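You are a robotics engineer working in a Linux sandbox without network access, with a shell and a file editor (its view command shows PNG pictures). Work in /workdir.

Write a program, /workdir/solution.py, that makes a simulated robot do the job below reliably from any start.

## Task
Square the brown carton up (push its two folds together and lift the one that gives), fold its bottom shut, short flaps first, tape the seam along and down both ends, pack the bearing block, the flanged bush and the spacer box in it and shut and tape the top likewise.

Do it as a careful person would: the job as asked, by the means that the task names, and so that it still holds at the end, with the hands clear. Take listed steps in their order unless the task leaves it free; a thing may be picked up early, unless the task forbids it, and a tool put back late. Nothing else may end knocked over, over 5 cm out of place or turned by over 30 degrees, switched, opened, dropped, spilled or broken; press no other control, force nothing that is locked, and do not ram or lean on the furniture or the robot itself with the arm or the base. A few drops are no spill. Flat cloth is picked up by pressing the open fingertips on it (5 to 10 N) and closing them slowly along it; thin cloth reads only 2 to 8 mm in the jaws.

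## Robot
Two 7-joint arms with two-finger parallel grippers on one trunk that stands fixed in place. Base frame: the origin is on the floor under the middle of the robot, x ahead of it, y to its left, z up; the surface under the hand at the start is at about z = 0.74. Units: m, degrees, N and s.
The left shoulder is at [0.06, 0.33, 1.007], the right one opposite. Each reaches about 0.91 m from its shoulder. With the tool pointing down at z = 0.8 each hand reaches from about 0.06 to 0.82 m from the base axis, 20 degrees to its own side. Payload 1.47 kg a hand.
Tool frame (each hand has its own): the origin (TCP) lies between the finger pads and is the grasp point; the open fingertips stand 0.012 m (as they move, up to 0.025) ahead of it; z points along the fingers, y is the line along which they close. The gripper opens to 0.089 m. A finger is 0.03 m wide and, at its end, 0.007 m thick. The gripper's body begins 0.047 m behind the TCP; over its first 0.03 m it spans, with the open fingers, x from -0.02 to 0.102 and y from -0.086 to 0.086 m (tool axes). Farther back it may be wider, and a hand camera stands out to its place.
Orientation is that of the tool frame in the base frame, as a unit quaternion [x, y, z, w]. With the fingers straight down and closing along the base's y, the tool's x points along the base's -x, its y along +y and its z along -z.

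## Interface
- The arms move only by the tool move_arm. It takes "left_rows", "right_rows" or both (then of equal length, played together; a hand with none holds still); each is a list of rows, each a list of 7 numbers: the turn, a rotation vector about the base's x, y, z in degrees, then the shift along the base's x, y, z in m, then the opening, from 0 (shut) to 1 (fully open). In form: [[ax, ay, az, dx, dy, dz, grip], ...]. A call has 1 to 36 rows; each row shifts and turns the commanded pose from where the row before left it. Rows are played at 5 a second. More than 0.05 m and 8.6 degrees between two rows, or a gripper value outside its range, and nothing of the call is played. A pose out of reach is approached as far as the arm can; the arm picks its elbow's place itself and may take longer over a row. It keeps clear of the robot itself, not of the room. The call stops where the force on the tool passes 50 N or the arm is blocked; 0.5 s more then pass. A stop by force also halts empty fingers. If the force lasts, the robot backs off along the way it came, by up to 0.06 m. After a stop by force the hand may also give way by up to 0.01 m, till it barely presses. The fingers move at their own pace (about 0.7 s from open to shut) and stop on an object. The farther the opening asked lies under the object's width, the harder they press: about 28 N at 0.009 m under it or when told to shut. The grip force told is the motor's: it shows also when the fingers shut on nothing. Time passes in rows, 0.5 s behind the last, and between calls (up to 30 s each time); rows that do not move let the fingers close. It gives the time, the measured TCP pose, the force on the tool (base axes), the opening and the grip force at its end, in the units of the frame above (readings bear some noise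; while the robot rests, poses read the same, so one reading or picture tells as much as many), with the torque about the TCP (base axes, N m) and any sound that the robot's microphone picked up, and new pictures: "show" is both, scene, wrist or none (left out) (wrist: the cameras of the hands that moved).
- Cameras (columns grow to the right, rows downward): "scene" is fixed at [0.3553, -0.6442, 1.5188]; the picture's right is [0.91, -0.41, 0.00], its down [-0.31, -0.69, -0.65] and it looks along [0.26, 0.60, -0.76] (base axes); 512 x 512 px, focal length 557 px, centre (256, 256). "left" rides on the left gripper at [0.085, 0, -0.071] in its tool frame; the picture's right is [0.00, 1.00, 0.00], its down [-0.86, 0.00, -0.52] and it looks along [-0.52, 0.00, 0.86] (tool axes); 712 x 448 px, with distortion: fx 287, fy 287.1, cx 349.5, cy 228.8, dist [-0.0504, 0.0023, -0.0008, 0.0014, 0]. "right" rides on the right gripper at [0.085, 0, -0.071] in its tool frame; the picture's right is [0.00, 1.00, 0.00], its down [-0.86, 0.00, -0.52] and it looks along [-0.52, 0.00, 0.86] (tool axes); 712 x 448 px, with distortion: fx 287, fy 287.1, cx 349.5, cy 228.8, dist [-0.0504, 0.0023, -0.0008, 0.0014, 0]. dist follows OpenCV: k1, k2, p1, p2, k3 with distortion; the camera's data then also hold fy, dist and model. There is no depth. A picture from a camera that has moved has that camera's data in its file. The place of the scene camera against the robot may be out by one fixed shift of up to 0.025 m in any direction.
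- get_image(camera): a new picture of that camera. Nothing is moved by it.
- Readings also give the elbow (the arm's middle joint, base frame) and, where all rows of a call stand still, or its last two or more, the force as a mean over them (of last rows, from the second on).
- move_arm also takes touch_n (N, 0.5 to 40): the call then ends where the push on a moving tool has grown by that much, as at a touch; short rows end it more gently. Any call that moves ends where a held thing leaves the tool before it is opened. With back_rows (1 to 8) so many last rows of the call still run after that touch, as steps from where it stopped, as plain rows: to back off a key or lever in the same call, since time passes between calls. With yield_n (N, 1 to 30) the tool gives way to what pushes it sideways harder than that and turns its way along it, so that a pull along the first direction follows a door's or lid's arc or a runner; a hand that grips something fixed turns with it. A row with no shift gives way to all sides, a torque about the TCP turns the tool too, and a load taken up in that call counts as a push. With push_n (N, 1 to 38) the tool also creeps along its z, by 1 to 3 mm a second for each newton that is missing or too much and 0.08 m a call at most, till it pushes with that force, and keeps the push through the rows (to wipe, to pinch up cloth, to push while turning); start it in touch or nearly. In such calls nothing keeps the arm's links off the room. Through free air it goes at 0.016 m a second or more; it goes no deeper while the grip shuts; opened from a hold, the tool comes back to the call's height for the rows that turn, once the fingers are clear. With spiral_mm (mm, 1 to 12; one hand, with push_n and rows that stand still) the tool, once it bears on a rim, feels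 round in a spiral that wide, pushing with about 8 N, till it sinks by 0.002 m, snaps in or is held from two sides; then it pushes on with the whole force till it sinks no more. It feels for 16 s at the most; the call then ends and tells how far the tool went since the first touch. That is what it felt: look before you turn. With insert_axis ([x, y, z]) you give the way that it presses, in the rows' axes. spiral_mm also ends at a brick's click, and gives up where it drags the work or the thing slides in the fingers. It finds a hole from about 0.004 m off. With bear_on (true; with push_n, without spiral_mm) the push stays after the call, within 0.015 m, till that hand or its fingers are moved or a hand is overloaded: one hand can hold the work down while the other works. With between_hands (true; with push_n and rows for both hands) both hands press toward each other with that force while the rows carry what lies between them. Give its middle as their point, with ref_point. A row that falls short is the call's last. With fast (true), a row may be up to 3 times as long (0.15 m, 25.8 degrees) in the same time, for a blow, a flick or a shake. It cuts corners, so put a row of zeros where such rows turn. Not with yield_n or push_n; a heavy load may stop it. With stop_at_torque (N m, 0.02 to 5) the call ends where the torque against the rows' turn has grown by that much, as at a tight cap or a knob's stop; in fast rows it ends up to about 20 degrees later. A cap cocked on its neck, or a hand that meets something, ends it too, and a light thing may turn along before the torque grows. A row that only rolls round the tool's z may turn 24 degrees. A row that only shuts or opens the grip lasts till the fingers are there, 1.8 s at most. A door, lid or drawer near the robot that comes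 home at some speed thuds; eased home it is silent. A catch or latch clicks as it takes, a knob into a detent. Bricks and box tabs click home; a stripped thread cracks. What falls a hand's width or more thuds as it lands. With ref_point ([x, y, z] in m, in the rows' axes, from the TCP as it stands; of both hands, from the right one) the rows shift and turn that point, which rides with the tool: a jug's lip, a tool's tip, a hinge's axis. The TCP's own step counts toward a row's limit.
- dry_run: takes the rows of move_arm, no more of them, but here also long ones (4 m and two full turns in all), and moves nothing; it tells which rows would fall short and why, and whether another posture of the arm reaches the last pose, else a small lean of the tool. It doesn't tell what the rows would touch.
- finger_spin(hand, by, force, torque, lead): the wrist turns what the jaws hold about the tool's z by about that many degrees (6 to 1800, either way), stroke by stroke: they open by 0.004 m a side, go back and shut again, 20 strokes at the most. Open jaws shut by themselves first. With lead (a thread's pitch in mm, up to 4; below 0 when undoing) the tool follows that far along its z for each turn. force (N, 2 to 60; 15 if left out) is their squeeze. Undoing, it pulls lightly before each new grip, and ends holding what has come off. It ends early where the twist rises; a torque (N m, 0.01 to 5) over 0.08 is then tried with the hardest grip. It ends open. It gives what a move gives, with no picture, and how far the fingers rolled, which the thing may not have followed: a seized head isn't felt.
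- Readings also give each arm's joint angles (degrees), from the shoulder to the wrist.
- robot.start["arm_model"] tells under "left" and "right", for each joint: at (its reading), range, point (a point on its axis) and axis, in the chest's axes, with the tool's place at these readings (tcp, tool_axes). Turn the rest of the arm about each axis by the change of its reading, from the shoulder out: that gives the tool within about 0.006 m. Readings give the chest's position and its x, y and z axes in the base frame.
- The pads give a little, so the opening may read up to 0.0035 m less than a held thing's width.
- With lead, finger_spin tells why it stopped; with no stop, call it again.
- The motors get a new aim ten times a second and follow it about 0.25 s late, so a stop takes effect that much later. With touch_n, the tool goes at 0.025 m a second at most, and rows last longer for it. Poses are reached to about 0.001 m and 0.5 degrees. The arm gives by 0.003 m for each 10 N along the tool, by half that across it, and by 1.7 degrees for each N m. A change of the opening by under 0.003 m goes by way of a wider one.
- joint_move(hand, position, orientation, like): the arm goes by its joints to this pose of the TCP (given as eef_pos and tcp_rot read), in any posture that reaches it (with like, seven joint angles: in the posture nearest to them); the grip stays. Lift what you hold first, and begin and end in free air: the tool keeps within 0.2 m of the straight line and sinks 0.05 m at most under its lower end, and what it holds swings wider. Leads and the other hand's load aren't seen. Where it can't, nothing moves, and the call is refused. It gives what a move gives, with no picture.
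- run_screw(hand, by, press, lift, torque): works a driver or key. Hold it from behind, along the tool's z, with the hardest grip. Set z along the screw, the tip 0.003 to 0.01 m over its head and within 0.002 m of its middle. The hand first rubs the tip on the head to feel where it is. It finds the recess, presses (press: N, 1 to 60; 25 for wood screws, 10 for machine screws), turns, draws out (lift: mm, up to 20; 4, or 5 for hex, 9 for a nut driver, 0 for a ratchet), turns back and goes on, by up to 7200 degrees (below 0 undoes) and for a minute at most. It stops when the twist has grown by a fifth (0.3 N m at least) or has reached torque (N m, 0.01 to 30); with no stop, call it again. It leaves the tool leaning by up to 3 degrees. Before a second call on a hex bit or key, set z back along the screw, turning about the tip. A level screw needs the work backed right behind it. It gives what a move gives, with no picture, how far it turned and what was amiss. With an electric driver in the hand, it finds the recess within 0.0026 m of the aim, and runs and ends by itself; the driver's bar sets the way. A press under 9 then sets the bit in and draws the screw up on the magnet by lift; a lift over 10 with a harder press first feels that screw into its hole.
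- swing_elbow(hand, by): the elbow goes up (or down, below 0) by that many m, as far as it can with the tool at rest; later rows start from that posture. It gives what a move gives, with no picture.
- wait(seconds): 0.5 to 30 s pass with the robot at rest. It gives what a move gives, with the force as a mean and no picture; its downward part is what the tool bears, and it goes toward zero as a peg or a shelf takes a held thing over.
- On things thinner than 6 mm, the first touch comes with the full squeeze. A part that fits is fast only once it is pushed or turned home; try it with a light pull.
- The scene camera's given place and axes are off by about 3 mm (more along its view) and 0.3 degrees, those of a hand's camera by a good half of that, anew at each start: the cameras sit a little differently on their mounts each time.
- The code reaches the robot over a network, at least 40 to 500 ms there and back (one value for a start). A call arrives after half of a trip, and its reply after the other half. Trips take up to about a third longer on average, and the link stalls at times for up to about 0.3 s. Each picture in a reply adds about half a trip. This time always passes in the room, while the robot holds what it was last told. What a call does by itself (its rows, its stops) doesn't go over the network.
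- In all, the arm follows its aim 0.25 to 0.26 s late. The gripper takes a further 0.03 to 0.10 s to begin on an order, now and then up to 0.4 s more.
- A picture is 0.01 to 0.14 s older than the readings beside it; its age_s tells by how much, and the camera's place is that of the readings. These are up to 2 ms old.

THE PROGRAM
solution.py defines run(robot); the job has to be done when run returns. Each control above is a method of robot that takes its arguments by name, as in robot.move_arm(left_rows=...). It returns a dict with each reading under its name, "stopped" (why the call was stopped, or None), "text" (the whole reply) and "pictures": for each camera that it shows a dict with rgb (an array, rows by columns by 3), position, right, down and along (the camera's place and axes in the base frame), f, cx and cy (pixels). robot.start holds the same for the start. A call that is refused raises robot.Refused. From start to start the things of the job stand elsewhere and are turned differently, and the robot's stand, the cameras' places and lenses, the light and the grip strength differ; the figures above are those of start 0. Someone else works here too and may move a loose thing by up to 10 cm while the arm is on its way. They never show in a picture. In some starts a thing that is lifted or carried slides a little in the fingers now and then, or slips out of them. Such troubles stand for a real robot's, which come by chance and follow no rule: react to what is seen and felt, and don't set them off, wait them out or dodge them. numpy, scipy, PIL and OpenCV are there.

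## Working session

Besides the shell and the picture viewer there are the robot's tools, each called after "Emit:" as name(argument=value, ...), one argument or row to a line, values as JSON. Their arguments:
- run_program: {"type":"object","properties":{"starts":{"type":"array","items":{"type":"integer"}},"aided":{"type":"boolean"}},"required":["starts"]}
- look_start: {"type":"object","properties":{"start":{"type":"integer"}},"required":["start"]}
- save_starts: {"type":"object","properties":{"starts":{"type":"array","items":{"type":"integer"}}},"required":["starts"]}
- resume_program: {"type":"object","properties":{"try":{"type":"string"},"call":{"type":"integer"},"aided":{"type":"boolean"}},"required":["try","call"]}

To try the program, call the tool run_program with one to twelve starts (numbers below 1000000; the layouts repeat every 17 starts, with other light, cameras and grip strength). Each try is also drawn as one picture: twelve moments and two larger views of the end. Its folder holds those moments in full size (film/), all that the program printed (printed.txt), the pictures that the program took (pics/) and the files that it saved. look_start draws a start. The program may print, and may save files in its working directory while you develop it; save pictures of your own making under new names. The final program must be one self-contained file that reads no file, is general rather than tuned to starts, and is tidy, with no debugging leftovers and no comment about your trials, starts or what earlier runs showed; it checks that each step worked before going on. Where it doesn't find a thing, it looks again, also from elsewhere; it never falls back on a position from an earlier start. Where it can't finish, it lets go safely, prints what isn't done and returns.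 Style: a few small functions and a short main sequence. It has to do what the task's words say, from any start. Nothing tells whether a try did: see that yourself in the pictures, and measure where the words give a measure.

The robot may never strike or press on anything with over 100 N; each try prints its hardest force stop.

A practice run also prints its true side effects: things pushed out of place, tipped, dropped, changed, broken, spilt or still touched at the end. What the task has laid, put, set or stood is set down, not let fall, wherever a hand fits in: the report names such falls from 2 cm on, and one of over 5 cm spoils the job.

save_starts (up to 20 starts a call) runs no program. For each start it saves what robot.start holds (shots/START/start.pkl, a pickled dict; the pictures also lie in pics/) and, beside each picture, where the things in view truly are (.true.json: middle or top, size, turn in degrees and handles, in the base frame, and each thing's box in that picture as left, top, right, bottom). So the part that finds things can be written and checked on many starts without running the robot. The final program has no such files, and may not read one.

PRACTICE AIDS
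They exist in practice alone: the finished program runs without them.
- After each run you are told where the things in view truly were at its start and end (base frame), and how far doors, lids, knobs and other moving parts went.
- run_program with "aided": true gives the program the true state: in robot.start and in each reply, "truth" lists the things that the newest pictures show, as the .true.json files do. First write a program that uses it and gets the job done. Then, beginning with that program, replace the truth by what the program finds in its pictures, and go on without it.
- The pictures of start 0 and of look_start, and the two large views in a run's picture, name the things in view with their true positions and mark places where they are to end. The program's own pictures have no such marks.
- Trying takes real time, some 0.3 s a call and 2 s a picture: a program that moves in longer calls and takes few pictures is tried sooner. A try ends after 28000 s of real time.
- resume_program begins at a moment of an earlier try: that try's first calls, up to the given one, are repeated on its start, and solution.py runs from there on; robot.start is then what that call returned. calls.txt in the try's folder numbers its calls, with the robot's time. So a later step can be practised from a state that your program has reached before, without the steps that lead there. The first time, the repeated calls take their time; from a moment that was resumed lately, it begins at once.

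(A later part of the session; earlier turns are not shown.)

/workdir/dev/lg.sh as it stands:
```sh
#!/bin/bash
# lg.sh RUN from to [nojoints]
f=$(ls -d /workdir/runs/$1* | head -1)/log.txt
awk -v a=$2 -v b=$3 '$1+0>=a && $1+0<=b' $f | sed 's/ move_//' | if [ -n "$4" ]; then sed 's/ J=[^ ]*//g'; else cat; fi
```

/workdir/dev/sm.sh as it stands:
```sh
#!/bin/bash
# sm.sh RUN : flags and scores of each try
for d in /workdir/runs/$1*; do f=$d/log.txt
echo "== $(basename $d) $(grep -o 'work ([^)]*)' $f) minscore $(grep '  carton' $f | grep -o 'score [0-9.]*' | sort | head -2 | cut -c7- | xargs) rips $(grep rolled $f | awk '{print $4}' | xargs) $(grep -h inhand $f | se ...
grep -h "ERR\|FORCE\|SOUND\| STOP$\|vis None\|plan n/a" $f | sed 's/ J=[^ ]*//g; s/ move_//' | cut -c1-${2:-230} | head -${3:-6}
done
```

Emit:
run_program(
  starts=[15,3,1,2,4,7,8,11],
  aided=true,
)

```text
start 15: the program ran to its end; ended at 1035 s after 420 calls; force stops 0; side effects: none; picture: runs/040_start15/film.png
truly, at the start (base frame, m): brown carton middle [0.446, -0.017, 0.742], turned -91.0 degrees; bearing block middle [0.451, 0.17, 0.753], turned -163.0 degrees; brown carton inside top [0.402, -0.016, 0.818], turned -91.0 degrees; flanged bush middle [0.58, 0.189, 0.755], turned -93.0 degrees; spacer box middle [0.65, 0.315, 0.755], turned 9.0 degrees; brown carton left wall middle [0.447, 0.008, 0.748], turned to 2.0 degrees (shut 90.0, open 0.0); brown carton left top flap middle [0.532, 0.006, 0.748], turned to 0.0 degrees (shut 90.0, open 0.0); brown carton front top flap middle [0.535, -0.019, 0.742], turned to 0.0 degrees (shut 90.0, open 0.0); brown carton back wall middle [0.443, -0.167, 0.751], turned to 178.0 degrees (shut 90.0, open 0.0); brown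 carton left bottom flap middle [0.362, 0.009, 0.748], turned to 0.0 degrees (shut 90.0, open 0.0); brown carton front bottom flap middle [0.357, -0.016, 0.742], turned to 0.0 degrees (shut 90.0, open 0.0); brown carton back top flap middle [0.532, -0.169, 0.751], turned to 0.0 degrees (shut 90.0, open 0.0); brown carton back bottom flap middle [0.354, -0.165, 0.751], turned to 0.0 degrees (shut 90.0, open 0.0); leaflet middle [0.782, -0.051, 0.873], turned -87.0 degrees
truly, at the end (base frame, m): brown carton middle [0.453, -0.067, 0.792], turned 149.0 degrees; brown carton front top flap middle [0.472, -0.034, 0.843], turned to 90.1 degrees (shut 90.0, open 0.0); brown carton right top flap middle [0.438, 0.033, 0.839], turned to 89.8 degrees (shut 90.0, open 0.0); brown carton back top flap middle [0.511, 0.033, 0.843], turned to 90.0 degrees (shut 90.0, open 0.0); brown carton left top flap middle [0.546, -0.035, 0.839], turned to 89.8 degrees (shut 90.0, open 0.0); brown carton right wall middle [0.405, 0.052, 0.792], turned to 89.0 degrees (shut 90.0, open 0.0); brown carton back wall middle [0.531, 0.065, 0.792], turned to 91.0 degrees (shut 90.0, open 0.0); brown carton left wall middle [0.579, -0.054, 0.792], turned to 89.0 degrees (shut 90.0, open 0.0); red tape gun middle [0.548, -0.455, 0.769], turned 32.0 degrees
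truly, parts that move: brown carton left wall turns from 90 (shut) to 0 (open) degrees: 2 at the start, 2 to 111.6 on the way, 89 at the end; brown carton left top flap turns from 90 (shut) to 0 (open) degrees: 0 at the start, 0 to 113 on the way, 89.8 at the end; brown carton front top flap turns from 90 (shut) to 0 (open) degrees: 0 at the start, -1.2 to 90.3 on the way, 90.1 at the end; brown carton back wall turns from 90 (shut) to 0 (open) degrees: 178 at the start, 68.4 to 178 on the way, 91 at the end; brown carton left bottom flap turns from 90 (shut) to 0 (open) degrees: 0 at the start, 0 to 116.9 on the way, 89.7 at the end; brown carton front bottom flap turns from 90 (shut) to 0 (open) degrees: 0 at the start, -1.5 to 90.3 on the way, 90 at the end; brown carton back top flap turns from 90 (shut) to 0 (open) degrees: 0 at the start, -1.1 to 90.3 on the way, 90 at the end; brown carton back bottom flap turns from 90 (shut) to 0 (open) degrees: 0 at the start, -1.5 to 90.3 on the way, 90 at the end
TROUBLE 12 make room Trouble('a thing slipped out of the fingers') ['make_room:521', 'park:511']
DONE call 420 t=1033

start 3: the program ran to its end; ended at 885 s after 419 calls; force stops 0; side effects: carton right top is still touched; dp bush is still touched; dp spacers is still touched; carton is still touched; carton back is still touched; carton front top is still touched; picture: runs/040_start3/film.png
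truly, at the start (base frame, m): brown carton middle [0.641, -0.12, 0.742], turned -125.0 degrees; bearing block middle [0.702, 0.086, 0.753], turned 69.0 degrees; brown carton inside top [0.604, -0.095, 0.818], turned -125.0 degrees; flanged bush middle [0.546, 0.191, 0.755], turned 48.0 degrees; spacer box middle [0.595, 0.103, 0.755], turned -146.0 degrees; brown carton back bottom flap middle [0.482, -0.192, 0.751], turned to 0.0 degrees (shut 90.0, open 0.0); brown carton right bottom flap middle [0.471, -0.215, 0.744], turned to -0.0 degrees (shut 90.0, open 0.0); brown carton back wall middle [0.555, -0.243, 0.751], turned to 178.0 degrees (shut 90.0, open 0.0); brown carton left bottom flap middle [0.586, -0.051, 0.748], turned to 0.0 degrees (shut 90.0, open 0.0); brown carton front bottom flap middle [0.568, -0.069, 0.742], turned to 0.0 degrees (shut 90.0, open 0.0); brown carton back top flap middle [0.627, -0.294, 0.751], turned to 0.0 degrees (shut 90.0, open 0.0); brown carton left wall middle [0.655, -0.1, 0.748], turned to 2.0 degrees (shut 90.0, open 0.0)
truly, at the end (base frame, m): brown carton middle [0.582, 0.212, 1.254], turned -175.0 degrees; bearing block middle [0.628, 0.3, 1.152], turned -174.0 degrees; brown carton inside top [0.588, 0.246, 1.172], turned -175.0 degrees; flanged bush middle [0.585, 0.26, 1.173], turned 64.0 degrees; spacer box middle [0.526, 0.259, 1.17], turned 168.0 degrees; brown carton right bottom flap middle [0.524, 0.239, 1.163], turned to 89.6 degrees (shut 90.0, open 0.0); brown carton front bottom flap middle [0.589, 0.211, 1.191], turned to 89.3 degrees (shut 90.0, open 0.0); brown carton back bottom flap middle [0.587, 0.272, 1.142], turned to 88.4 degrees (shut 90.0, open 0.0); brown carton right wall middle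 [0.48, 0.264, 1.196], turned to 89.1 degrees (shut 90.0, open 0.0); brown carton back wall middle [0.579, 0.333, 1.159], turned to 90.8 degrees (shut 90.0, open 0.0); brown carton left bottom flap middle [0.65, 0.25, 1.177], turned to 89.6 degrees (shut 90.0, open 0.0); brown carton right top flap middle [0.465, 0.315, 1.262], turned to -4.3 degrees (shut 90.0, open 0.0); brown carton front top flap middle [0.569, 0.266, 1.324], turned to -1.3 degrees (shut 90.0, open 0.0); brown carton back top flap middle [0.567, 0.387, 1.229], turned to 0.2 degrees (shut 90.0, open 0.0); brown carton left wall middle [0.681, 0.282, 1.218], turned to 89.1 degrees (shut 90.0, open 0.0); brown carton left top flap middle [0.669, 0.334, 1.284], turned to 0.0 degrees (shut 90.0, open 0.0)
truly, parts that move: brown carton back bottom flap turns from 90 (shut) to 0 (open) degrees: 0 at the start, -1.5 to 90.3 on the way, 88.4 at the end; brown carton right bottom flap turns from 90 (shut) to 0 (open) degrees: -0 at the start, -0 to 113 on the way, 89.6 at the end; brown carton back wall turns from 90 (shut) to 0 (open) degrees: 178 at the start, 69 to 178 on the way, 90.8 at the end; brown carton left bottom flap turns from 90 (shut) to 0 (open) degrees: 0 at the start, 0 to 116.8 on the way, 89.6 at the end; brown carton front bottom flap turns from 90 (shut) to 0 (open) degrees: 0 at the start, -1.5 to 90.3 on the way, 89.3 at the end; brown carton back top flap turns from 90 (shut) to 0 (open) degrees: 0 at the start, -0.4 to 3.6 on the way, 0.2 at the end; brown carton left wall turns from 90 (shut) to 0 (open) degrees: 2 at the start, 2 to 111 on the way, 89.1 at the end; brown carton front top flap turns from 90 (shut) to 0 (open) degrees: 0 at the start, -1.3 to 1.9 on the way, -1.3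 at the end
TROUBLE 158 tape the bottom Trouble('a thing slipped out of the fingers') ['tape:765', 'go:184']
TROUBLE 351 pack the spacer box Trouble('the carton does not look as it should') ['pack:804', 'see_carton:460']
GAVE UP 15 pack the spacer box the carton does not look as it should

start 1: the program ran to its end; ended at 956 s after 424 calls; force stops 0; side effects: none; picture: runs/040_start1/film.png
truly, at the start (base frame, m): brown carton middle [0.66, -0.108, 0.742], turned -90.0 degrees; bearing block middle [0.745, 0.161, 0.753], turned -142.0 degrees; brown carton inside top [0.616, -0.108, 0.818], turned -90.0 degrees; flanged bush middle [0.544, 0.131, 0.755], turned -24.0 degrees; spacer box middle [0.529, 0.208, 0.755], turned -3.0 degrees; brown carton left bottom flap middle [0.575, -0.084, 0.748], turned to 0.0 degrees (shut 90.0, open 0.0); brown carton front bottom flap middle [0.571, -0.109, 0.742], turned to 0.0 degrees (shut 90.0, open 0.0); brown carton back bottom flap middle [0.572, -0.259, 0.751], turned to 0.0 degrees (shut 90.0, open 0.0); brown carton right bottom flap middle [0.576, -0.284, 0.744], turned to -0.0 degrees (shut 90.0, open 0.0); brown carton left wall middle [0.66, -0.083, 0.748], turned to 2.0 degrees (shut 90.0, open 0.0); brown carton left top flap middle [0.745, -0.083, 0.748], turned to 0.0 degrees (shut 90.0, open 0.0)
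truly, at the end (base frame, m): brown carton middle [0.567, -0.072, 0.792], turned 158.0 degrees; brown carton front top flap middle [0.581, -0.037, 0.843], turned to 90.2 degrees (shut 90.0, open 0.0); brown carton back top flap middle [0.608, 0.036, 0.843], turned to 89.9 degrees (shut 90.0, open 0.0); brown carton right top flap middle [0.536, 0.024, 0.839], turned to 89.9 degrees (shut 90.0, open 0.0); brown carton left top flap middle [0.654, -0.025, 0.839], turned to 89.9 degrees (shut 90.0, open 0.0); brown carton back wall middle [0.623, 0.071, 0.792], turned to 90.9 degrees (shut 90.0, open 0.0); brown carton right wall middle [0.501, 0.038, 0.792], turned to 89.1 degrees (shut 90.0, open 0.0); brown carton left wall middle [0.689, -0.039, 0.792], turned to 89.1 degrees (shut 90.0, open 0.0)
truly, parts that move: brown carton left bottom flap turns from 90 (shut) to 0 (open) degrees: 0 at the start, 0 to 117.4 on the way, 89.7 at the end; brown carton front bottom flap turns from 90 (shut) to 0 (open) degrees: 0 at the start, -1.5 to 90.3 on the way, 90 at the end; brown carton back bottom flap turns from 90 (shut) to 0 (open) degrees: 0 at the start, -1.5 to 90.3 on the way, 90 at the end; brown carton right bottom flap turns from 90 (shut) to 0 (open) degrees: -0 at the start, -0 to 112.2 on the way, 89.7 at the end; brown carton left wall turns from 90 (shut) to 0 (open) degrees: 2 at the start, 2 to 111.3 on the way, 89.1 at the end; brown carton left top flap turns from 90 (shut) to 0 (open) degrees: 0 at the start, -0.5 to 113.7 on the way, 89.9 at the end; brown carton back wall turns from 90 (shut) to 0 (open) degrees: 178 at the start, 68.7 to 178 on the way, 90.9 at the end; brown carton right wall turns from 90 (shut) to 0 (open) degrees: 2 at the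 start, 2 to 111.3 on the way, 89.1 at the end
DONE call 424 t=955

start 2: the program ran to its end; ended at 1256 s after 1127 calls; force stops 0; side effects: none; picture: runs/040_start2/film.png
truly, at the start (base frame, m): brown carton middle [0.524, -0.146, 0.742], turned -90.0 degrees; bearing block middle [0.587, 0.088, 0.753], turned -56.0 degrees; brown carton inside top [0.479, -0.147, 0.818], turned -90.0 degrees; flanged bush middle [0.463, 0.086, 0.755], turned -140.0 degrees; spacer box middle [0.514, 0.005, 0.755], turned 6.0 degrees; brown carton front bottom flap middle [0.435, -0.147, 0.742], turned to 0.0 degrees (shut 90.0, open 0.0); brown carton back bottom flap middle [0.436, -0.297, 0.751], turned to 0.0 degrees (shut 90.0, open 0.0); brown carton left bottom flap middle [0.439, -0.122, 0.748], turned to 0.0 degrees (shut 90.0, open 0.0); brown carton back wall middle [0.525, -0.296, 0.751], turned to 178.0 degrees (shut 90.0, open 0.0); brown carton left wall middle [0.524, -0.121, 0.748], turned to 2.0 degrees (shut 90.0, open 0.0); brown carton right bottom flap middle [0.44, -0.322, 0.744], turned to -0.0 degrees (shut 90.0, open 0.0); brown carton right wall middle [0.525, -0.322, 0.744], turned to 2.0 degrees (shut 90.0, open 0.0); brown carton left top flap middle [0.609, -0.121, 0.748], turned to 0.0 degrees (shut 90.0, open 0.0); brown carton front top flap middle [0.613, -0.146, 0.742], turned to 0.0 degrees (shut 90.0, open 0.0); brown carton back top flap middle [0.613, -0.296, 0.751], turned to 0.0 degrees (shut 90.0, open 0.0); brown carton right top flap middle [0.61, -0.321, 0.744], turned to -0.0 degrees (shut 90.0, open 0.0)
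truly, at the end (base frame, m): brown carton middle [0.567, 0.015, 0.866], turned -23.0 degrees; bearing block middle [0.581, 0.359, 0.753], turned -56.0 degrees; brown carton inside top [0.596, 0.086, 0.911], turned -23.0 degrees; flanged bush middle [0.5, 0.48, 0.755], turned -136.0 degrees; brown carton back bottom flap middle [0.616, 0.13, 0.943], turned to 47.6 degrees (shut 90.0, open 0.0); brown carton front bottom flap middle [0.577, 0.039, 0.945], turned to 42.9 degrees (shut 90.0, open 0.0); brown carton back wall middle [0.627, 0.156, 0.866], turned to 90.6 degrees (shut 90.0, open 0.0); brown carton left bottom flap middle [0.538, 0.11, 0.915], turned to 86.8 degrees (shut 90.0, open 0.0); brown carton right bottom flap middle [0.656, 0.061, 0.915], turned to 87.2 degrees (shut 90.0, open 0.0); brown carton left wall middle [0.503, 0.125, 0.866], turned to 89.4 degrees (shut 90.0, open 0.0); brown carton right wall middle [0.691, 0.046, 0.866], turned to 89.4 degrees (shut 90.0, open 0.0); brown carton back top flap middle [0.627, 0.156, 0.778], turned to -0.1 degrees (shut 90.0, open 0.0); brown carton front top flap middle [0.567, 0.015, 0.778], turned to 1.1 degrees (shut 90.0, open 0.0); brown carton left top flap middle [0.503, 0.125, 0.782], turned to 0.0 degrees (shut 90.0, open 0.0); brown carton right top flap middle [0.691, 0.046, 0.782], turned to -0.0 degrees (shut 90.0, open 0.0)
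truly, parts that move: brown carton front bottom flap turns from 90 (shut) to 0 (open) degrees: 0 at the start, -1.5 to 90 on the way, 42.9 at the end; brown carton back bottom flap turns from 90 (shut) to 0 (open) degrees: 0 at the start, -1.5 to 90 on the way, 47.6 at the end; brown carton left bottom flap turns from 90 (shut) to 0 (open) degrees: 0 at the start, 0 to 117.7 on the way, 86.8 at the end; brown carton back wall turns from 90 (shut) to 0 (open) degrees: 178 at the start, 69.4 to 178 on the way, 90.6 at the end; brown carton left wall turns from 90 (shut) to 0 (open) degrees: 2 at the start, 2 to 110.6 on the way, 89.4 at the end; brown carton right bottom flap turns from 90 (shut) to 0 (open) degrees: -0 at the start, -0 to 112.7 on the way, 87.2 at the end; brown carton right wall turns from 90 (shut) to 0 (open) degrees: 2 at the start, 2 to 110.6 on the way, 89.4 at the end; brown carton left top flap turns from 90 (shut) to 0 (open) degrees: 0 at the start, 0 to 0 on the way, 0 at the end
TROUBLE 122 fold the long bottom flaps Trouble('a flap was not under the fingers') ['fold_long_flaps:662', 'crease:633']
c7l0r6b6l7whnnw7hp6-python3-3.13.15/lib/python3.13/traceback.py", line 499, in _extract_from_extended_frame_gen
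    f.line
    self._set_lines()
    ~~~~~~~~~~~~~~~^^
    line = linecache.getline(self.filename, lineno).rstrip()
           ~~~~~~~~~~~~~~~~~^^^^^^^^^^^^^^^^^^^^^^^
    lines = getlines(filename, module_globals)
    return updatecache(filename, module_globals)
RecursionError: maximum recursion depth exceeded

start 4: the program ran to its end; ended at 1438 s after 1263 calls; force stops 0; side effects: none; picture: runs/040_start4/film.png
truly, at the start (base frame, m): brown carton middle [0.528, -0.012, 0.742], turned -100.0 degrees; bearing block middle [0.496, 0.187, 0.753], turned 91.0 degrees; brown carton inside top [0.484, -0.004, 0.818], turned -100.0 degrees; flanged bush middle [0.418, 0.225, 0.755], turned -29.0 degrees; spacer box middle [0.661, 0.092, 0.755], turned -24.0 degrees; brown carton back bottom flap middle [0.413, -0.143, 0.751], turned to 0.0 degrees (shut 90.0, open 0.0); brown carton back wall middle [0.501, -0.16, 0.751], turned to 178.0 degrees (shut 90.0, open 0.0); brown carton right bottom flap middle [0.413, -0.169, 0.744], turned to -0.0 degrees (shut 90.0, open 0.0); brown carton right wall middle [0.496, -0.184, 0.744], turned to 2.0 degrees (shut 90.0, open 0.0); brown carton front bottom flap middle [0.441, 0.004, 0.742], turned to 0.0 degrees (shut 90.0, open 0.0); brown carton left bottom flap middle [0.449, 0.028, 0.748], turned to 0.0 degrees (shut 90.0, open 0.0); brown carton left wall middle [0.532, 0.013, 0.748], turned to 2.0 degrees (shut 90.0, open 0.0); brown carton back top flap middle [0.588, -0.176, 0.751], turned to 0.0 degrees (shut 90.0, open 0.0); brown carton right top flap middle [0.58, -0.2, 0.744], turned to -0.0 degrees (shut 90.0, open 0.0); brown carton front top flap middle [0.615, -0.028,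 0.742], turned to 0.0 degrees (shut 90.0, open 0.0); brown carton left top flap middle [0.616, -0.003, 0.748], turned to 0.0 degrees (shut 90.0, open 0.0)
truly, at the end (base frame, m): brown carton middle [0.615, -0.146, 0.866], turned -21.0 degrees; bearing block middle [0.619, 0.361, 0.753], turned 90.0 degrees; brown carton inside top [0.643, -0.075, 0.911], turned -21.0 degrees; flanged bush middle [0.501, 0.36, 0.755], turned -29.0 degrees; spacer box middle [0.636, 0.475, 0.755], turned -25.0 degrees; brown carton back bottom flap middle [0.658, -0.039, 0.917], turned to 90.1 degrees (shut 90.0, open 0.0); brown carton left bottom flap middle [0.584, -0.053, 0.913], turned to 89.8 degrees (shut 90.0, open 0.0); brown carton back wall middle [0.672, -0.004, 0.866], turned to 90.7 degrees (shut 90.0, open 0.0); brown carton front bottom flap middle [0.629, -0.111, 0.917], turned to 90.1 degrees (shut 90.0, open 0.0); brown carton right bottom flap middle [0.703, -0.098, 0.913], turned to 89.8 degrees (shut 90.0, open 0.0); red tape gun middle [0.667, -0.494, 0.769], turned -10.0 degrees; brown carton left wall middle [0.548, -0.038, 0.866], turned to 89.3 degrees (shut 90.0, open 0.0); brown carton right wall middle [0.739, -0.111, 0.866], turned to 89.3 degrees (shut 90.0, open 0.0); brown carton front top flap middle [0.616, -0.146, 0.778], turned to 1.3 degrees (shut 90.0, open 0.0); brown carton back top flap middle [0.672, -0.003, 0.778], turned to -1.2 degrees (shut 90.0, open 0.0); brown carton left top flap middle [0.548, -0.038, 0.782], turned to 0.0 degrees (shut 90.0, open 0.0)
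truly, parts that move: brown carton back bottom flap turns from 90 (shut) to 0 (open) degrees: 0 at the start, -1.5 to 90.3 on the way, 90.1 at the end; brown carton back wall turns from 90 (shut) to 0 (open) degrees: 178 at the start, 69 to 178 on the way, 90.7 at the end; brown carton right bottom flap turns from 90 (shut) to 0 (open) degrees: -0 at the start, -0 to 113.1 on the way, 89.8 at the end; brown carton right wall turns from 90 (shut) to 0 (open) degrees: 2 at the start, 2 to 111 on the way, 89.3 at the end; brown carton front bottom flap turns from 90 (shut) to 0 (open) degrees: 0 at the start, -1.5 to 90.3 on the way, 90.1 at the end; brown carton left bottom flap turns from 90 (shut) to 0 (open) degrees: 0 at the start, 0 to 117 on the way, 89.8 at the end; brown carton left wall turns from 90 (shut) to 0 (open) degrees: 2 at the start, 2 to 111 on the way, 89.3 at the end; brown carton back top flap turns from 90 (shut) to 0 (open) degrees: 0 at the start, -2.6 to 3.9 on the way, -1.2 at the end
TROUBLE 36 make room Trouble('a thing slipped out of the fingers') ['make_room:521', 'park:511']
TROUBLE 205 tape the bottom Trouble('the roller does not bear on the carton') ['tape:771', 'roll:984']
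TROUBLE 269 tape the bottom Trouble('the roller does not bear on the carton') ['tape:771', 'roll:984']
c7l0r6b6l7whnnw7hp6-python3-3.13.15/lib/python3.13/traceback.py", line 499, in _extract_from_extended_frame_gen
    f.line
    self._set_lines()
    ~~~~~~~~~~~~~~~^^
    line = linecache.getline(self.filename, lineno).rstrip()
           ~~~~~~~~~~~~~~~~~^^^^^^^^^^^^^^^^^^^^^^^
    lines = getlines(filename, module_globals)
    return updatecache(filename, module_globals)
RecursionError: maximum recursion depth exceeded

start 7: the program ran to its end; ended at 769 s after 383 calls; force stops 0; side effects: carton right top is still touched; dp bush is still touched; dp spacers is still touched; carton is still touched; carton back is still touched; carton back top is still touched; picture: runs/040_start7/film.png
truly, at the start (base frame, m): brown carton middle [0.629, -0.011, 0.742], turned -94.0 degrees; bearing block middle [0.446, 0.115, 0.753], turned 150.0 degrees; brown carton inside top [0.585, -0.008, 0.818], turned -94.0 degrees; flanged bush middle [0.68, 0.238, 0.755], turned 152.0 degrees; spacer box middle [0.455, 0.238, 0.755], turned 177.0 degrees; brown carton back bottom flap middle [0.53, -0.154, 0.751], turned to 0.0 degrees (shut 90.0, open 0.0); brown carton front bottom flap middle [0.541, -0.005, 0.742], turned to 0.0 degrees (shut 90.0, open 0.0); brown carton left bottom flap middle [0.546, 0.02, 0.748], turned to 0.0 degrees (shut 90.0, open 0.0); brown carton back wall middle [0.619, -0.16, 0.751], turned to 178.0 degrees (shut 90.0, open 0.0); brown carton left wall middle [0.631, 0.014, 0.748], turned to 2.0 degrees (shut 90.0, open 0.0); red tape gun middle [0.552, -0.378, 0.769], turned 31.0 degrees
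truly, at the end (base frame, m): brown carton middle [0.585, 0.257, 1.255], turned -173.0 degrees; bearing block middle [0.633, 0.346, 1.154], turned 7.0 degrees; brown carton inside top [0.593, 0.29, 1.173], turned -173.0 degrees; flanged bush middle [0.587, 0.305, 1.172], turned 179.0 degrees; spacer box middle [0.53, 0.299, 1.171], turned 178.0 degrees; brown carton right bottom flap middle [0.53, 0.281, 1.162], turned to 89.6 degrees (shut 90.0, open 0.0); brown carton back bottom flap middle [0.593, 0.316, 1.144], turned to 88.8 degrees (shut 90.0, open 0.0); brown carton front bottom flap middle [0.594, 0.256, 1.192], turned to 89.4 degrees (shut 90.0, open 0.0); brown carton right wall middle [0.484, 0.305, 1.193], turned to 89.4 degrees (shut 90.0, open 0.0); brown carton back wall middle [0.583, 0.377, 1.159], turned to 90.5 degrees (shut 90.0, open 0.0); brown carton left bottom flap middle [0.655, 0.296, 1.18], turned to 89.6 degrees (shut 90.0, open 0.0); brown carton right top flap middle [0.466, 0.356, 1.258], turned to -3.3 degrees (shut 90.0, open 0.0); brown carton back top flap middle [0.567, 0.432, 1.227], turned to -1.4 degrees (shut 90.0, open 0.0); brown carton front top flap middle [0.569, 0.311, 1.324], turned to -1.7 degrees (shut 90.0, open 0.0); brown carton left wall middle [0.684, 0.329, 1.222], turned to 89.4 degrees (shut 90.0, open 0.0); brown carton left top flap middle [0.668, 0.381, 1.287], turned to 0.0 degrees (shut 90.0, open 0.0)
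truly, parts that move: brown carton back bottom flap turns from 90 (shut) to 0 (open) degrees: 0 at the start, -1.5 to 90.3 on the way, 88.8 at the end; brown carton front bottom flap turns from 90 (shut) to 0 (open) degrees: 0 at the start, -1.6 to 90.3 on the way, 89.4 at the end; brown carton left bottom flap turns from 90 (shut) to 0 (open) degrees: 0 at the start, 0 to 118.4 on the way, 89.6 at the end; brown carton back wall turns from 90 (shut) to 0 (open) degrees: 178 at the start, 68.9 to 178 on the way, 90.5 at the end; brown carton left wall turns from 90 (shut) to 0 (open) degrees: 2 at the start, 2 to 111.1 on the way, 89.4 at the end; brown carton back top flap turns from 90 (shut) to 0 (open) degrees: 0 at the start, -3 to 3.6 on the way, -1.4 at the end; brown carton left top flap turns from 90 (shut) to 0 (open) degrees: 0 at the start, 0 to 0 on the way, 0 at the end; brown carton front top flap turns from 90 (shut) to 0 (open) degrees: 0 at the start, -1.7 to 2.6 on the way, -1.7 at the end
TROUBLE 315 pack the spacer box Trouble('the carton does not look as it should') ['pack:804', 'see_carton:460']
GAVE UP 15 pack the spacer box the carton does not look as it should

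start 8: the program ran to its end; ended at 842 s after 392 calls; force stops 0; side effects: carton right top is still touched; dp bush is still touched; dp spacers is still touched; carton is still touched; carton back is still touched; carton back top is still touched; picture: runs/040_start8/film.png
truly, at the start (base frame, m): brown carton middle [0.657, -0.172, 0.742], turned -101.0 degrees; bearing block middle [0.648, 0.031, 0.753], turned 131.0 degrees; brown carton inside top [0.613, -0.164, 0.818], turned -101.0 degrees; flanged bush middle [0.532, 0.018, 0.755], turned -95.0 degrees; spacer box middle [0.601, 0.158, 0.755], turned -90.0 degrees; brown carton back bottom flap middle [0.54, -0.302, 0.751], turned to 0.0 degrees (shut 90.0, open 0.0); brown carton right bottom flap middle [0.539, -0.327, 0.744], turned to -0.0 degrees (shut 90.0, open 0.0); brown carton front bottom flap middle [0.57, -0.155, 0.742], turned to 0.0 degrees (shut 90.0, open 0.0); brown carton left bottom flap middle [0.578, -0.131, 0.748], turned to 0.0 degrees (shut 90.0, open 0.0); brown carton back wall middle [0.627, -0.319, 0.751], turned to 178.0 degrees (shut 90.0, open 0.0); brown carton right wall middle [0.623, -0.344, 0.744], turned to 2.0 degrees (shut 90.0, open 0.0); brown carton left wall middle [0.662, -0.148, 0.748], turned to 2.0 degrees (shut 90.0, open 0.0)
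truly, at the end (base frame, m): brown carton middle [0.583, 0.212, 1.254], turned -174.0 degrees; bearing block middle [0.628, 0.299, 1.152], turned 6.0 degrees; brown carton inside top [0.589, 0.244, 1.172], turned -174.0 degrees; flanged bush middle [0.583, 0.26, 1.171], turned -70.0 degrees; spacer box middle [0.526, 0.256, 1.17], turned -6.0 degrees; brown carton right bottom flap middle [0.526, 0.237, 1.162], turned to 89.6 degrees (shut 90.0, open 0.0); brown carton front bottom flap middle [0.59, 0.21, 1.191], turned to 89.3 degrees (shut 90.0, open 0.0); brown carton back bottom flap middle [0.589, 0.27, 1.142], turned to 88.5 degrees (shut 90.0, open 0.0); brown carton right wall middle [0.481, 0.262, 1.194], turned to 89.4 degrees (shut 90.0, open 0.0); brown carton back wall middle [0.581, 0.332, 1.158], turned to 90.5 degrees (shut 90.0, open 0.0); brown carton left bottom flap middle [0.652, 0.249, 1.177], turned to 89.6 degrees (shut 90.0, open 0.0); brown carton right top flap middle [0.466, 0.314, 1.26], turned to -4.0 degrees (shut 90.0, open 0.0); brown carton back top flap middle [0.567, 0.387, 1.226], turned to -0.9 degrees (shut 90.0, open 0.0); brown carton front top flap middle [0.569, 0.266, 1.324], turned to -1.9 degrees (shut 90.0, open 0.0); brown carton left wall middle [0.682, 0.282, 1.218], turned to 89.4 degrees (shut 90.0, open 0.0); brown carton left top flap middle [0.669, 0.334, 1.283], turned to 0.0 degrees (shut 90.0, open 0.0)
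truly, parts that move: brown carton back bottom flap turns from 90 (shut) to 0 (open) degrees: 0 at the start, -1.5 to 90.3 on the way, 88.5 at the end; brown carton right bottom flap turns from 90 (shut) to 0 (open) degrees: -0 at the start, -0 to 113 on the way, 89.6 at the end; brown carton front bottom flap turns from 90 (shut) to 0 (open) degrees: 0 at the start, -1.5 to 90.3 on the way, 89.3 at the end; brown carton left bottom flap turns from 90 (shut) to 0 (open) degrees: 0 at the start, 0 to 116.2 on the way, 89.6 at the end; brown carton back wall turns from 90 (shut) to 0 (open) degrees: 178 at the start, 69.4 to 178 on the way, 90.5 at the end; brown carton right wall turns from 90 (shut) to 0 (open) degrees: 2 at the start, 2 to 110.6 on the way, 89.4 at the end; brown carton left wall turns from 90 (shut) to 0 (open) degrees: 2 at the start, 2 to 110.6 on the way, 89.4 at the end; brown carton back top flap turns from 90 (shut) to 0 (open) degrees: 0 at the start, -0.9 to 3.9 on the way, -0.9 at the end
TROUBLE 324 pack the spacer box Trouble('the carton does not look as it should') ['pack:804', 'see_carton:460']
GAVE UP 15 pack the spacer box the carton does not look as it should

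start 11: the program ran to its end; ended at 1082 s after 460 calls; force stops 0; side effects: carton right top is still touched; dp bush is still touched; dp spacers is still touched; carton is still touched; carton back is still touched; carton front top is still touched; picture: runs/040_start11/film.png
truly, at the start (base frame, m): brown carton middle [0.497, -0.064, 0.742], turned -82.0 degrees; bearing block middle [0.499, 0.13, 0.753], turned -6.0 degrees; brown carton inside top [0.453, -0.07, 0.818], turned -82.0 degrees; flanged bush middle [0.503, 0.289, 0.755], turned -32.0 degrees; spacer box middle [0.687, 0.156, 0.755], turned -45.0 degrees; brown carton back bottom flap middle [0.431, -0.225, 0.751], turned to 0.0 degrees (shut 90.0, open 0.0); brown carton right bottom flap middle [0.438, -0.249, 0.744], turned to -0.0 degrees (shut 90.0, open 0.0); brown carton back wall middle [0.519, -0.212, 0.751], turned to 178.0 degrees (shut 90.0, open 0.0); brown carton right wall middle [0.522, -0.237, 0.744], turned to 2.0 degrees (shut 90.0, open 0.0); brown carton front bottom flap middle [0.409, -0.076, 0.742], turned to 0.0 degrees (shut 90.0, open 0.0); brown carton left bottom flap middle [0.409, -0.051, 0.748], turned to 0.0 degrees (shut 90.0, open 0.0); brown carton left wall middle [0.493, -0.039, 0.748], turned to 2.0 degrees (shut 90.0, open 0.0); brown carton back top flap middle [0.607, -0.199, 0.751], turned to 0.0 degrees (shut 90.0, open 0.0); brown carton right top flap middle [0.606, -0.224, 0.744], turned to -0.0 degrees (shut 90.0, open 0.0); brown carton front top flap middle [0.585, -0.051, 0.742], turned to 0.0 degrees (shut 90.0, open 0.0); brown carton left top flap middle [0.577, -0.026, 0.748], turned to 0.0 degrees (shut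 90.0, open 0.0)
truly, at the end (base frame, m): brown carton middle [0.582, 0.253, 1.253], turned -175.0 degrees; bearing block middle [0.627, 0.341, 1.151], turned -175.0 degrees; brown carton inside top [0.587, 0.286, 1.171], turned -175.0 degrees; flanged bush middle [0.583, 0.3, 1.172], turned -13.0 degrees; spacer box middle [0.525, 0.301, 1.17], turned -15.0 degrees; brown carton right bottom flap middle [0.523, 0.28, 1.163], turned to 89.6 degrees (shut 90.0, open 0.0); brown carton front bottom flap middle [0.588, 0.252, 1.19], turned to 89.2 degrees (shut 90.0, open 0.0); brown carton back bottom flap middle [0.585, 0.312, 1.142], turned to 88.4 degrees (shut 90.0, open 0.0); brown carton right wall middle [0.479, 0.305, 1.197], turned to 89.1 degrees (shut 90.0, open 0.0); brown carton back wall middle [0.578, 0.374, 1.159], turned to 90.9 degrees (shut 90.0, open 0.0); brown carton left bottom flap middle [0.649, 0.29, 1.175], turned to 89.6 degrees (shut 90.0, open 0.0); brown carton right top flap middle [0.465, 0.356, 1.263], turned to -5.1 degrees (shut 90.0, open 0.0); brown carton front top flap middle [0.571, 0.306, 1.324], turned to -1.6 degrees (shut 90.0, open 0.0); brown carton left wall middle [0.681, 0.322, 1.215], turned to 89.1 degrees (shut 90.0, open 0.0)
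truly, parts that move: brown carton back bottom flap turns from 90 (shut) to 0 (open) degrees: 0 at the start, -1.5 to 90.3 on the way, 88.4 at the end; brown carton right bottom flap turns from 90 (shut) to 0 (open) degrees: -0 at the start, -0 to 112.8 on the way, 89.6 at the end; brown carton back wall turns from 90 (shut) to 0 (open) degrees: 178 at the start, 68.2 to 178 on the way, 90.9 at the end; brown carton right wall turns from 90 (shut) to 0 (open) degrees: 2 at the start, 2 to 111.8 on the way, 89.1 at the end; brown carton front bottom flap turns from 90 (shut) to 0 (open) degrees: 0 at the start, -1.5 to 90.3 on the way, 89.2 at the end; brown carton left bottom flap turns from 90 (shut) to 0 (open) degrees: 0 at the start, 0 to 117.6 on the way, 89.6 at the end; brown carton left wall turns from 90 (shut) to 0 (open) degrees: 2 at the start, 2 to 111.8 on the way, 89.1 at the end; brown carton back top flap turns from 90 (shut) to 0 (open) degrees: 0 at the start, -1.4 to 3.9 on the way, -0.2 at the end
TROUBLE 184 tape the bottom Trouble('the roller does not bear on the carton') ['tape:771', 'roll:984']
TROUBLE 392 pack the spacer box Trouble('the carton does not look as it should') ['pack:804', 'see_carton:460']
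GAVE UP 15 pack the spacer box the carton does not look as it should
```

```bash
cd /workdir; dev/sm.sh 040
```

```text
== 040_start1 work (0.594,0.000,0.0) minscore 0.32 0.33 rips 2 5 5 3 3 5 5 4 inhand [ 0.7 0. -2.7] 0.4 inhand [ 3.6 -0. -20.9] 0.45 LIM 7
139 t=299 fold_long_flaps:663/crease:635 |l p=[0.663,0.152,1.08] e=[-10,-21,-4],0 F=[0.5,0.1,-0.2] w=0.1/22.9 ERR ERR TEXT ['left hand out of reach, approached as far as the arm can: row 10 (row 10: the arm is stretched; short by 
  see 316 spacer box true (0.595,0.070,-89.0) vis None None n/a []
== 040_start11 work (0.560,0.041,0.0) minscore 0.11 0.13 rips 3 5 6 3 6 6 3 inhand [0.5 0. 2.5] 0.38 inhand [1.3 0. 3. ] 0.38 LIM 0
  see 5 flanged bush true (0.503,0.289,0.0) vis None None n/a []
  see 7 flanged bush true (0.503,0.289,0.0) vis None None n/a []
  see 341 bearing block true (0.579,0.467,14.0) vis None None n/a []
  see 380 spacer box true (0.568,0.132,-91.0) vis None None n/a []
  carton 386 (0, 0, 0, 0): score 0.13 off plan n/a err n/a ((0.3187), (37.0)) walls 89 89 91 bot 90 90 90 90 top 0 -3 -2 -0
  carton 392 (0, 0, 0, 0): score 0.17 off plan n/a err n/a ((0.3631), (38.3)) walls 89 89 91 bot 90 90 90 90 top 0 -4 -2 -0
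== 040_start15 work (0.489,0.000,0.0) minscore 0.3 0.32 rips 2 5 5 3 3 5 5 4 inhand [ 2.1 -0. -2.8] 0.39 inhand [ 0.8 -0. -0.8] 0.38 LIM 1
12 t=27 make_room:521/park:511 |l p=[0.569,0.36,0.814] e=[0,0,1],0 F=[-0.4,-0.8,-0.4] w=0.1/16.9 STOP row 5 (left hand): the held thing left the tool; the comman STOP
  see 315 spacer box true (0.492,0.068,-90.0) vis None None n/a []
== 040_start2 work (0.560,0.000,0.0) minscore 0.28 0.3 rips   LIM 982
146 t=324 fold_long_flaps:664/see_carton:453 |l p=[0.657,0.254,1.085] e=[142,44,-23],70 F=[-0.8,0.3,-0.8] w=88.8/0.1 |r p=[0.517,-0.106,1.087] e=[2,105,-22],94 F=[-0.9,-0.2,0.1] w=88.6/0.0 ERR LIM ERR ERR TEXT ['left hand out of r
147 t=324 fold_long_flaps:664/see_carton:453 |l p=[0.656,0.254,1.086] e=[142,44,-22],69 F=[-0.3,-0.2,-1.5] w=88.8/0.2 |r p=[0.518,-0.111,1.087] e=[3,100,-21],91 F=[-0.3,0.5,0.2] w=88.6/0.0 ERR LIM ERR ERR TEXT ['left hand out of r
148 t=325 fold_long_flaps:664/see_carton:453 |l p=[0.657,0.254,1.087] e=[142,44,-22],69 F=[-0.4,-0.3,0.2] w=88.8/0.0 |r p=[0.517,-0.112,1.087] e=[2,98,-21],89 F=[1.2,-0.1,-0.1] w=88.6/0.1 ERR LIM ERR ERR TEXT ['left hand out of re
149 t=326 fold_long_flaps:664/see_carton:453 |l p=[0.656,0.253,1.088] e=[142,42,-20],69 F=[0.2,-0.2,-0.2] w=88.8/0.0 |r p=[0.517,-0.113,1.088] e=[2,97,-20],88 F=[0.1,-0.2,-0.1] w=88.6/0.1 ERR LIM ERR ERR TEXT ['left hand out of re
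150 t=327 fold_long_flaps:664/see_carton:453 |l p=[0.657,0.252,1.088] e=[142,42,-20],68 F=[0.4,-0.2,-1.1] w=88.8/0.0 |r p=[0.518,-0.114,1.088] e=[3,96,-20],88 F=[0.1,-0.1,-0.9] w=88.6/0.0 ERR LIM ERR ERR TEXT ['left hand out of re
151 t=328 fold_long_flaps:664/see_carton:453 |l p=[0.656,0.253,1.089] e=[141,42,-19],68 F=[-0.2,0.4,0.3] w=88.8/0.0 |r p=[0.518,-0.114,1.088] e=[3,96,-20],87 F=[0.0,-0.5,-0.1] w=88.6/0.0 ERR LIM ERR ERR TEXT ['left hand out of rea
== 040_start3 work (0.560,0.000,0.0) minscore 0.11 0.12 rips 2 5 5 1 inhand [ 0.3 0. -0. ] 0.37 LIM 0
158 t=322 tape:765 |l p=[0.502,0.031,0.949] e=[3,0,13],1 F=[-0.7,-0.7,6.1] w=45.2/2.5 |r p=[0.662,-0.541,0.923] e=[2,-1,-148],1 F=[1.2,0.6,2.3] w=0.0/20.6 STOP row 8 (right hand): the held thing left the tool; the comma STOP
159 t=323 let_go:834 |l p=[0.502,0.031,0.949] e=[0,0,0],0 F=[0.9,-0.6,6.0] w=45.2/1.5 |r p=[0.661,-0.54,0.916] e=[-1,1,-7],1 F=[0.1,0.3,-0.2] w=26.7/0.1 ERR TEXT ["right joints allow a turn about the tool's z of: [260.0, -220.0]"]
160 t=326 let_go:835 |l p=[0.502,0.031,0.949] e=[0,0,0],0 F=[1.4,-1.4,5.4] w=45.2/2.0 |r p=[0.661,-0.54,1.092] e=[-2,1,-8],1 F=[0.2,0.2,0.8] w=26.7/0.1 ERR TEXT ["right joints allow a turn about the tool's z of: [210.0, -140.0]"]
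163 t=334 see_carton:453 |l p=[0.514,0.21,1.104] e=[-1,-1,-4],0 F=[-0.5,0.7,0.6] w=88.5/0.3 |r p=[0.514,-0.21,1.1] e=[-1,0,-8],1 F=[0.7,0.6,-0.8] w=89.0/0.2 ERR TEXT ["left joints allow a turn about the tool's z of: [240.0, -200.0
  see 339 spacer box true (0.566,0.092,87.0) vis None None n/a []
  carton 345 (0, 0, 0, 0): score 0.13 off plan n/a err n/a ((0.3196), (37.6)) walls 89 89 91 bot 90 90 90 90 top 0 -3 -1 0
== 040_start4 work (0.560,0.000,0.0) minscore 0.29 0.29 rips 3 5 5 0 0 0 inhand [ 1.3 -0. -7.5] 0.43 inhand [ 1.7 -0. 1.7] 0.36 LIM 984
36 t=62 make_room:521/park:511 |l p=[0.655,0.248,0.813] e=[15,-232,0],1 F=[0.4,4.0,-0.1] w=0.0/22.9 STOP row 8 (left hand): the held thing left the tool; the comman STOP
39 t=65 let_go:834 |l p=[0.654,0.241,0.812] e=[-1,-7,0],0 F=[0.1,-0.2,0.0] w=26.9/0.2 ERR TEXT ["left joints allow a turn about the tool's z of: [190.0, -220.0]"]
40 t=68 let_go:835 |l p=[0.654,0.241,1.032] e=[-1,-7,-1],0 F=[0.2,0.1,-0.6] w=26.9/0.2 ERR TEXT ["left joints allow a turn about the tool's z of: [160.0, -210.0]"]
41 t=70 park:506/pick:473 |l p=[0.661,0.086,0.884] e=[-1,-7,1],1 F=[-0.9,-0.2,-0.4] w=89.0/0.1 ERR TEXT ["left joints allow a turn about the tool's z of: [180.0, -200.0]"]
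42 t=71 pick:474/locate:432 |l p=[0.661,0.086,0.884] e=[-1,-7,1],1 F=[-0.0,0.1,0.0] w=89.0/0.0 ERR TEXT ["left joints allow a turn about the tool's z of: [180.0, -200.0]"]
44 t=73 park:506/pick:479 |l p=[0.666,0.098,0.823] e=[0,-8,0],1 F=[1.4,-0.5,0.1] w=70.8/0.1 ERR TEXT ["left joints allow a turn about the tool's z of: [180.0, -200.0]"]
== 040_start7 work (0.560,0.043,0.0) minscore 0.09 0.09 rips 2 5 5 3 inhand [ 1.8 0. -1.6] 0.37 LIM 0
  see 260 flanged bush true (0.560,0.041,0.0) vis None None n/a [0.32, 0.25, 0.23]
  see 303 spacer box true (0.563,0.128,90.0) vis None None n/a []
  carton 309 (0, 0, 0, 0): score 0.1 off plan n/a err n/a ((0.3198), (38.9)) walls 89 89 91 bot 90 90 90 90 top 0 -2 -2 -1
  carton 315 (0, 0, 0, 0): score 0.14 off plan n/a err n/a ((0.3641), (40.3)) walls 89 89 91 bot 90 90 90 90 top 0 -2 -2 -1
  carton 325 (0, 0, 0, 0): score 0.1 off plan n/a err n/a ((0.3202), (39.3)) walls 89 89 91 bot 90 90 90 90 top 0 -3 -2 -1
  carton 331 (0, 0, 0, 0): score 0.12 off plan n/a err n/a ((0.364), (39.9)) walls 89 89 91 bot 90 90 90 90 top 0 -3 -2 -1
== 040_start8 work (0.560,0.000,0.0) minscore 0.11 0.12 rips 3 5 5 3 inhand [ 2.6 0. -6.2] 0.4 LIM 1
  see 269 flanged bush true (0.560,-0.001,0.0) vis None None n/a []
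  see 312 spacer box true (0.564,0.087,-91.0) vis None None n/a []
  carton 318 (0, 0, 0, 0): score 0.13 off plan n/a err n/a ((0.319), (38.1)) walls 89 89 91 bot 90 90 90 90 top 0 -3 -2 -0
  carton 324 (0, 0, 0, 0): score 0.19 off plan n/a err n/a ((0.3628), (39.5)) walls 89 89 91 bot 90 90 90 90 top 0 -3 -2 -1
  carton 334 (0, 0, 0, 0): score 0.12 off plan n/a err n/a ((0.3188), (38.1)) walls 89 89 91 bot 90 90 90 90 top 0 -3 -2 -1
  carton 340 (0, 0, 0, 0): score 0.13 off plan n/a err n/a ((0.3627), (39.1)) walls 89 89 91 bot 90 90 90 90 top 0 -3 -2 -1
```

```bash
cd /workdir; f() { dev/lg.sh $1 $2 $3 1 | sed 's/ TEXT.*//' | cut -c1-${4:-200}; }; f 040_start8 305 314; echo; f 040_start1 311 316; echo; f 040_start4 186 200 | sed 's/roll:[0-9]*.roll:[0-9]*//'; echo; f 040_start2 116 122
```

```text
305 t=672 pack:800/set_down:199 |l p=[0.56,0.055,0.97] e=[0,2,-2],0 F=[0.1,-0.8,-1.3] w=45.1/27.1
306 t=679 pack:800/set_down:200 |l p=[0.562,0.053,0.848] e=[1,0,2],0 F=[0.7,-0.8,-1.2] w=45.1/28.0
307 t=684 pack:800/set_down:200 |l p=[0.562,0.054,0.787] e=[1,1,14],0 F=[0.3,0.4,0.2] w=45.1/27.9 STOP row 18 (left hand): the force on the tool changed by as muc
308 t=684 pack:800/set_down:200 |r p=[0.515,-0.21,1.108] e=[0,0,0],0 F=[-0.3,-0.1,0.4] w=88.8/0.1
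309 t=686 pack:800/set_down:203 |l p=[0.562,0.054,0.786] e=[-1,0,0],0 F=[-0.4,0.2,0.0] w=54.7/0.0
310 t=687 pack:802 |l p=[0.559,0.053,0.98] e=[-2,0,-3],0 F=[-0.2,-0.1,-6.0] w=54.7/0.2
311 t=688 pack:803 |l p=[0.559,0.053,0.981] e=[-2,0,-1],0 F=[-0.3,0.0,-5.2] w=54.7/0.0
312 t=688 get_i pack:803
313 t=693 pack:804/see_carton:453 |l p=[0.516,0.21,1.107] e=[1,0,-1],0 F=[0.0,0.2,-4.7] w=55.0/0.1 |r p=[0.515,-0.21,1.108] e=[0,0,0],0 F=[-0.3,-0.3,-0.1] w=88.8/0.1
314 t=694 joint pack:804/see_carton:455 |l p=[0.516,0.21,1.107] e=[0,0,0],0 F=[0.9,-0.6,-5.5] w=55.0/0.0

311 t=707 pack:800/set_down:200 |l p=[0.594,0.056,0.784] e=[0,0,12],0 F=[-0.1,-0.8,0.5] w=44.5/28.1 STOP row 19 (left hand): the force on the tool changed by as muc
312 t=708 pack:800/set_down:200 |r p=[0.549,-0.21,1.108] e=[0,0,0],0 F=[-1.1,-1.1,0.0] w=88.7/0.0
313 t=709 pack:800/set_down:203 |l p=[0.594,0.056,0.784] e=[0,0,0],0 F=[-0.3,-0.2,-0.2] w=54.3/0.2
314 t=712 pack:802 |l p=[0.596,0.058,0.983] e=[2,2,0],0 F=[0.6,-0.6,-0.6] w=55.1/0.1
315 t=713 pack:803 |l p=[0.596,0.058,0.984] e=[2,1,2],0 F=[-0.2,0.0,0.0] w=55.1/0.0
316 t=713 get_i pack:803

186 t=370 tape:768 |l p=[0.495,0.035,0.968] e=[0,0,1],0 F=[-0.2,-0.2,0.6] w=44.9/0.0 |r p=[0.593,-0.008,1.127] e=[0,-1,5],0 F=[-0.5,-0.3,4.1] w=22.2/27.6
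187 t=376 tape:769 |l p=[0.612,0.061,0.948] e=[0,1,0],0 F=[0.1,0.6,-1.2] w=88.9/0.1 |r p=[0.594,-0.009,1.127] e=[1,-1,5],0 F=[-0.4,0.4,3.9] w=22.2/27.9
188 t=378 tape:770/bear_down:741 |l p=[0.614,0.061,0.937] e=[1,1,8],0 F=[-3.5,1.1,12.0] w=89.3/0.3 |r p=[0.593,-0.009,1.127] e=[0,-1,5],1 F=[0.0,0.2,3.1] w=22.2/27.9
189 t=379  |l p=[0.614,0.061,0.937] e=[1,1,8],0 F=[-3.8,1.1,12.2] w=89.3/0.1 |r p=[0.593,-0.009,1.127] e=[0,-1,5],1 F=[-0.1,0.0,4.3] w=22.2/27.9
190 t=383  |l p=[0.614,0.061,0.936] e=[2,2,8],0 F=[-1.5,0.8,11.8] w=89.3/0.9 |r p=[0.527,0.019,1.129] e=[1,-1,5],1 F=[0.4,-0.2,3.4] w=22.2/27.6 heard rip
191 t=387  |l p=[0.614,0.062,0.936] e=[2,2,7],0 F=[-1.0,1.3,10.9] w=89.3/0.3 |r p=[0.462,0.046,1.12] e=[2,-1,5],1 F=[0.8,-0.1,3.6] w=22.2/27.9 heard rip, rip
192 t=390  |l p=[0.615,0.062,0.936] e=[2,2,7],0 F=[-1.0,0.6,10.5] w=89.3/0.4 |r p=[0.41,0.066,1.105] e=[1,-1,4],2 F=[0.7,-0.1,3.5] w=22.2/28.4 heard rip
193 t=393  |l p=[0.615,0.062,0.935] e=[2,2,7],0 F=[-1.0,0.8,10.1] w=89.3/0.4 |r p=[0.362,0.086,1.084] e=[0,1,3],2 F=[0.1,-0.4,3.9] w=22.2/28.4 heard rip
194 t=395  |l p=[0.615,0.062,0.935] e=[2,2,7],0 F=[-1.1,0.8,10.4] w=89.3/0.9 |r p=[0.362,0.086,1.085] e=[0,0,2],1 F=[0.6,0.0,2.6] w=22.2/28.6
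195 t=399  |l p=[0.615,0.061,0.936] e=[3,2,7],0 F=[-0.1,0.6,9.7] w=89.3/0.5 |r p=[0.337,0.096,1.058] e=[-1,1,0],1 F=[-2.9,1.1,-4.0] w=22.2/28.4 heard rip
196 t=400  |l p=[0.615,0.061,0.935] e=[3,1,7],1 F=[1.0,-0.3,9.3] w=89.3/0.8 |r p=[0.339,0.095,1.058] e=[-2,1,-1],1 F=[-4.6,1.4,-3.5] w=22.2/27.9
197 t=402  |l p=[0.616,0.061,0.935] e=[3,1,7],1 F=[1.2,-0.1,9.2] w=89.3/1.1 |r p=[0.34,0.096,1.057] e=[-2,1,-1],1 F=[-4.9,1.9,-3.4] w=22.2/28.3
198 t=404  |l p=[0.616,0.061,0.935] e=[3,1,7],1 F=[1.1,-0.5,9.2] w=89.3/1.3 |r p=[0.34,0.096,1.038] e=[-3,2,0],1 F=[-4.5,1.9,-3.8] w=22.2/28.1 heard rip
199 t=405  |l p=[0.615,0.062,0.932] e=[3,2,3],1 F=[0.6,0.4,4.7] w=88.7/0.1 |r p=[0.343,0.094,1.038] e=[0,0,0],0 F=[-0.7,0.3,-3.9] w=22.2/27.8
200 t=407  |r p=[0.348,0.092,1.037] e=[1,0,-1],0 F=[-0.3,0.2,-4.4] w=22.2/27.6

116 t=254 fold_long_flaps:656 |r p=[0.525,-0.082,1.02] e=[0,0,0],0 F=[-0.4,0.1,0.2] w=0.0/19.3
117 t=257 fold_long_flaps:657 |l p=[0.569,0.025,1.011] e=[0,1,-2],0 F=[-0.3,0.0,-0.9] w=88.9/0.0
118 t=262 fold_long_flaps:658 |l p=[0.569,0.024,0.925] e=[0,0,1],0 F=[0.5,-1.3,3.7] w=89.5/1.2
119 t=265 fold_long_flaps:659 |l p=[0.57,0.026,0.925] e=[1,2,0],0 F=[1.1,1.6,3.6] w=89.5/0.0 |r p=[0.544,-0.038,0.986] e=[1,-2,3],0 F=[-1.7,-2.0,4.0] w=0.0/20.7
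120 t=267 fold_long_flaps:660 |l p=[0.606,0.115,1.059] e=[-2,-1,1],0 F=[-0.7,0.2,-0.2] w=88.5/0.1 |r p=[0.544,-0.037,0.986] e=[1,-1,3],0 F=[-1.9,-1.7,4.7] w=0.0/20.9
121 t=269 fold_long_flaps:661 |r p=[0.554,-0.011,0.947] e=[-1,-1,-1],0 F=[0.1,0.7,-0.1] w=0.0/19.8
122 t=271 fold_long_flaps:662/crease:632 |r p=[0.554,-0.01,0.947] e=[-1,-1,-1],0 F=[-0.0,-0.2,0.0] w=0.0/19.6
```

```bash
cd /workdir; ls runs/040_start8/pics | grep -v json | tail -32 | head -12; grep -n "get_i" runs/040_start8/log.txt | grep -n " *312 \|:312 " | head -2
```

```text
296_left.png
297_right.png
300_left.png
313_left.png
318_left.png
319_right.png
323_left.png
337_left.png
342_left.png
343_right.png
346_left.png
359_left.png
43:362:312 t=688 get_i pack:803
```

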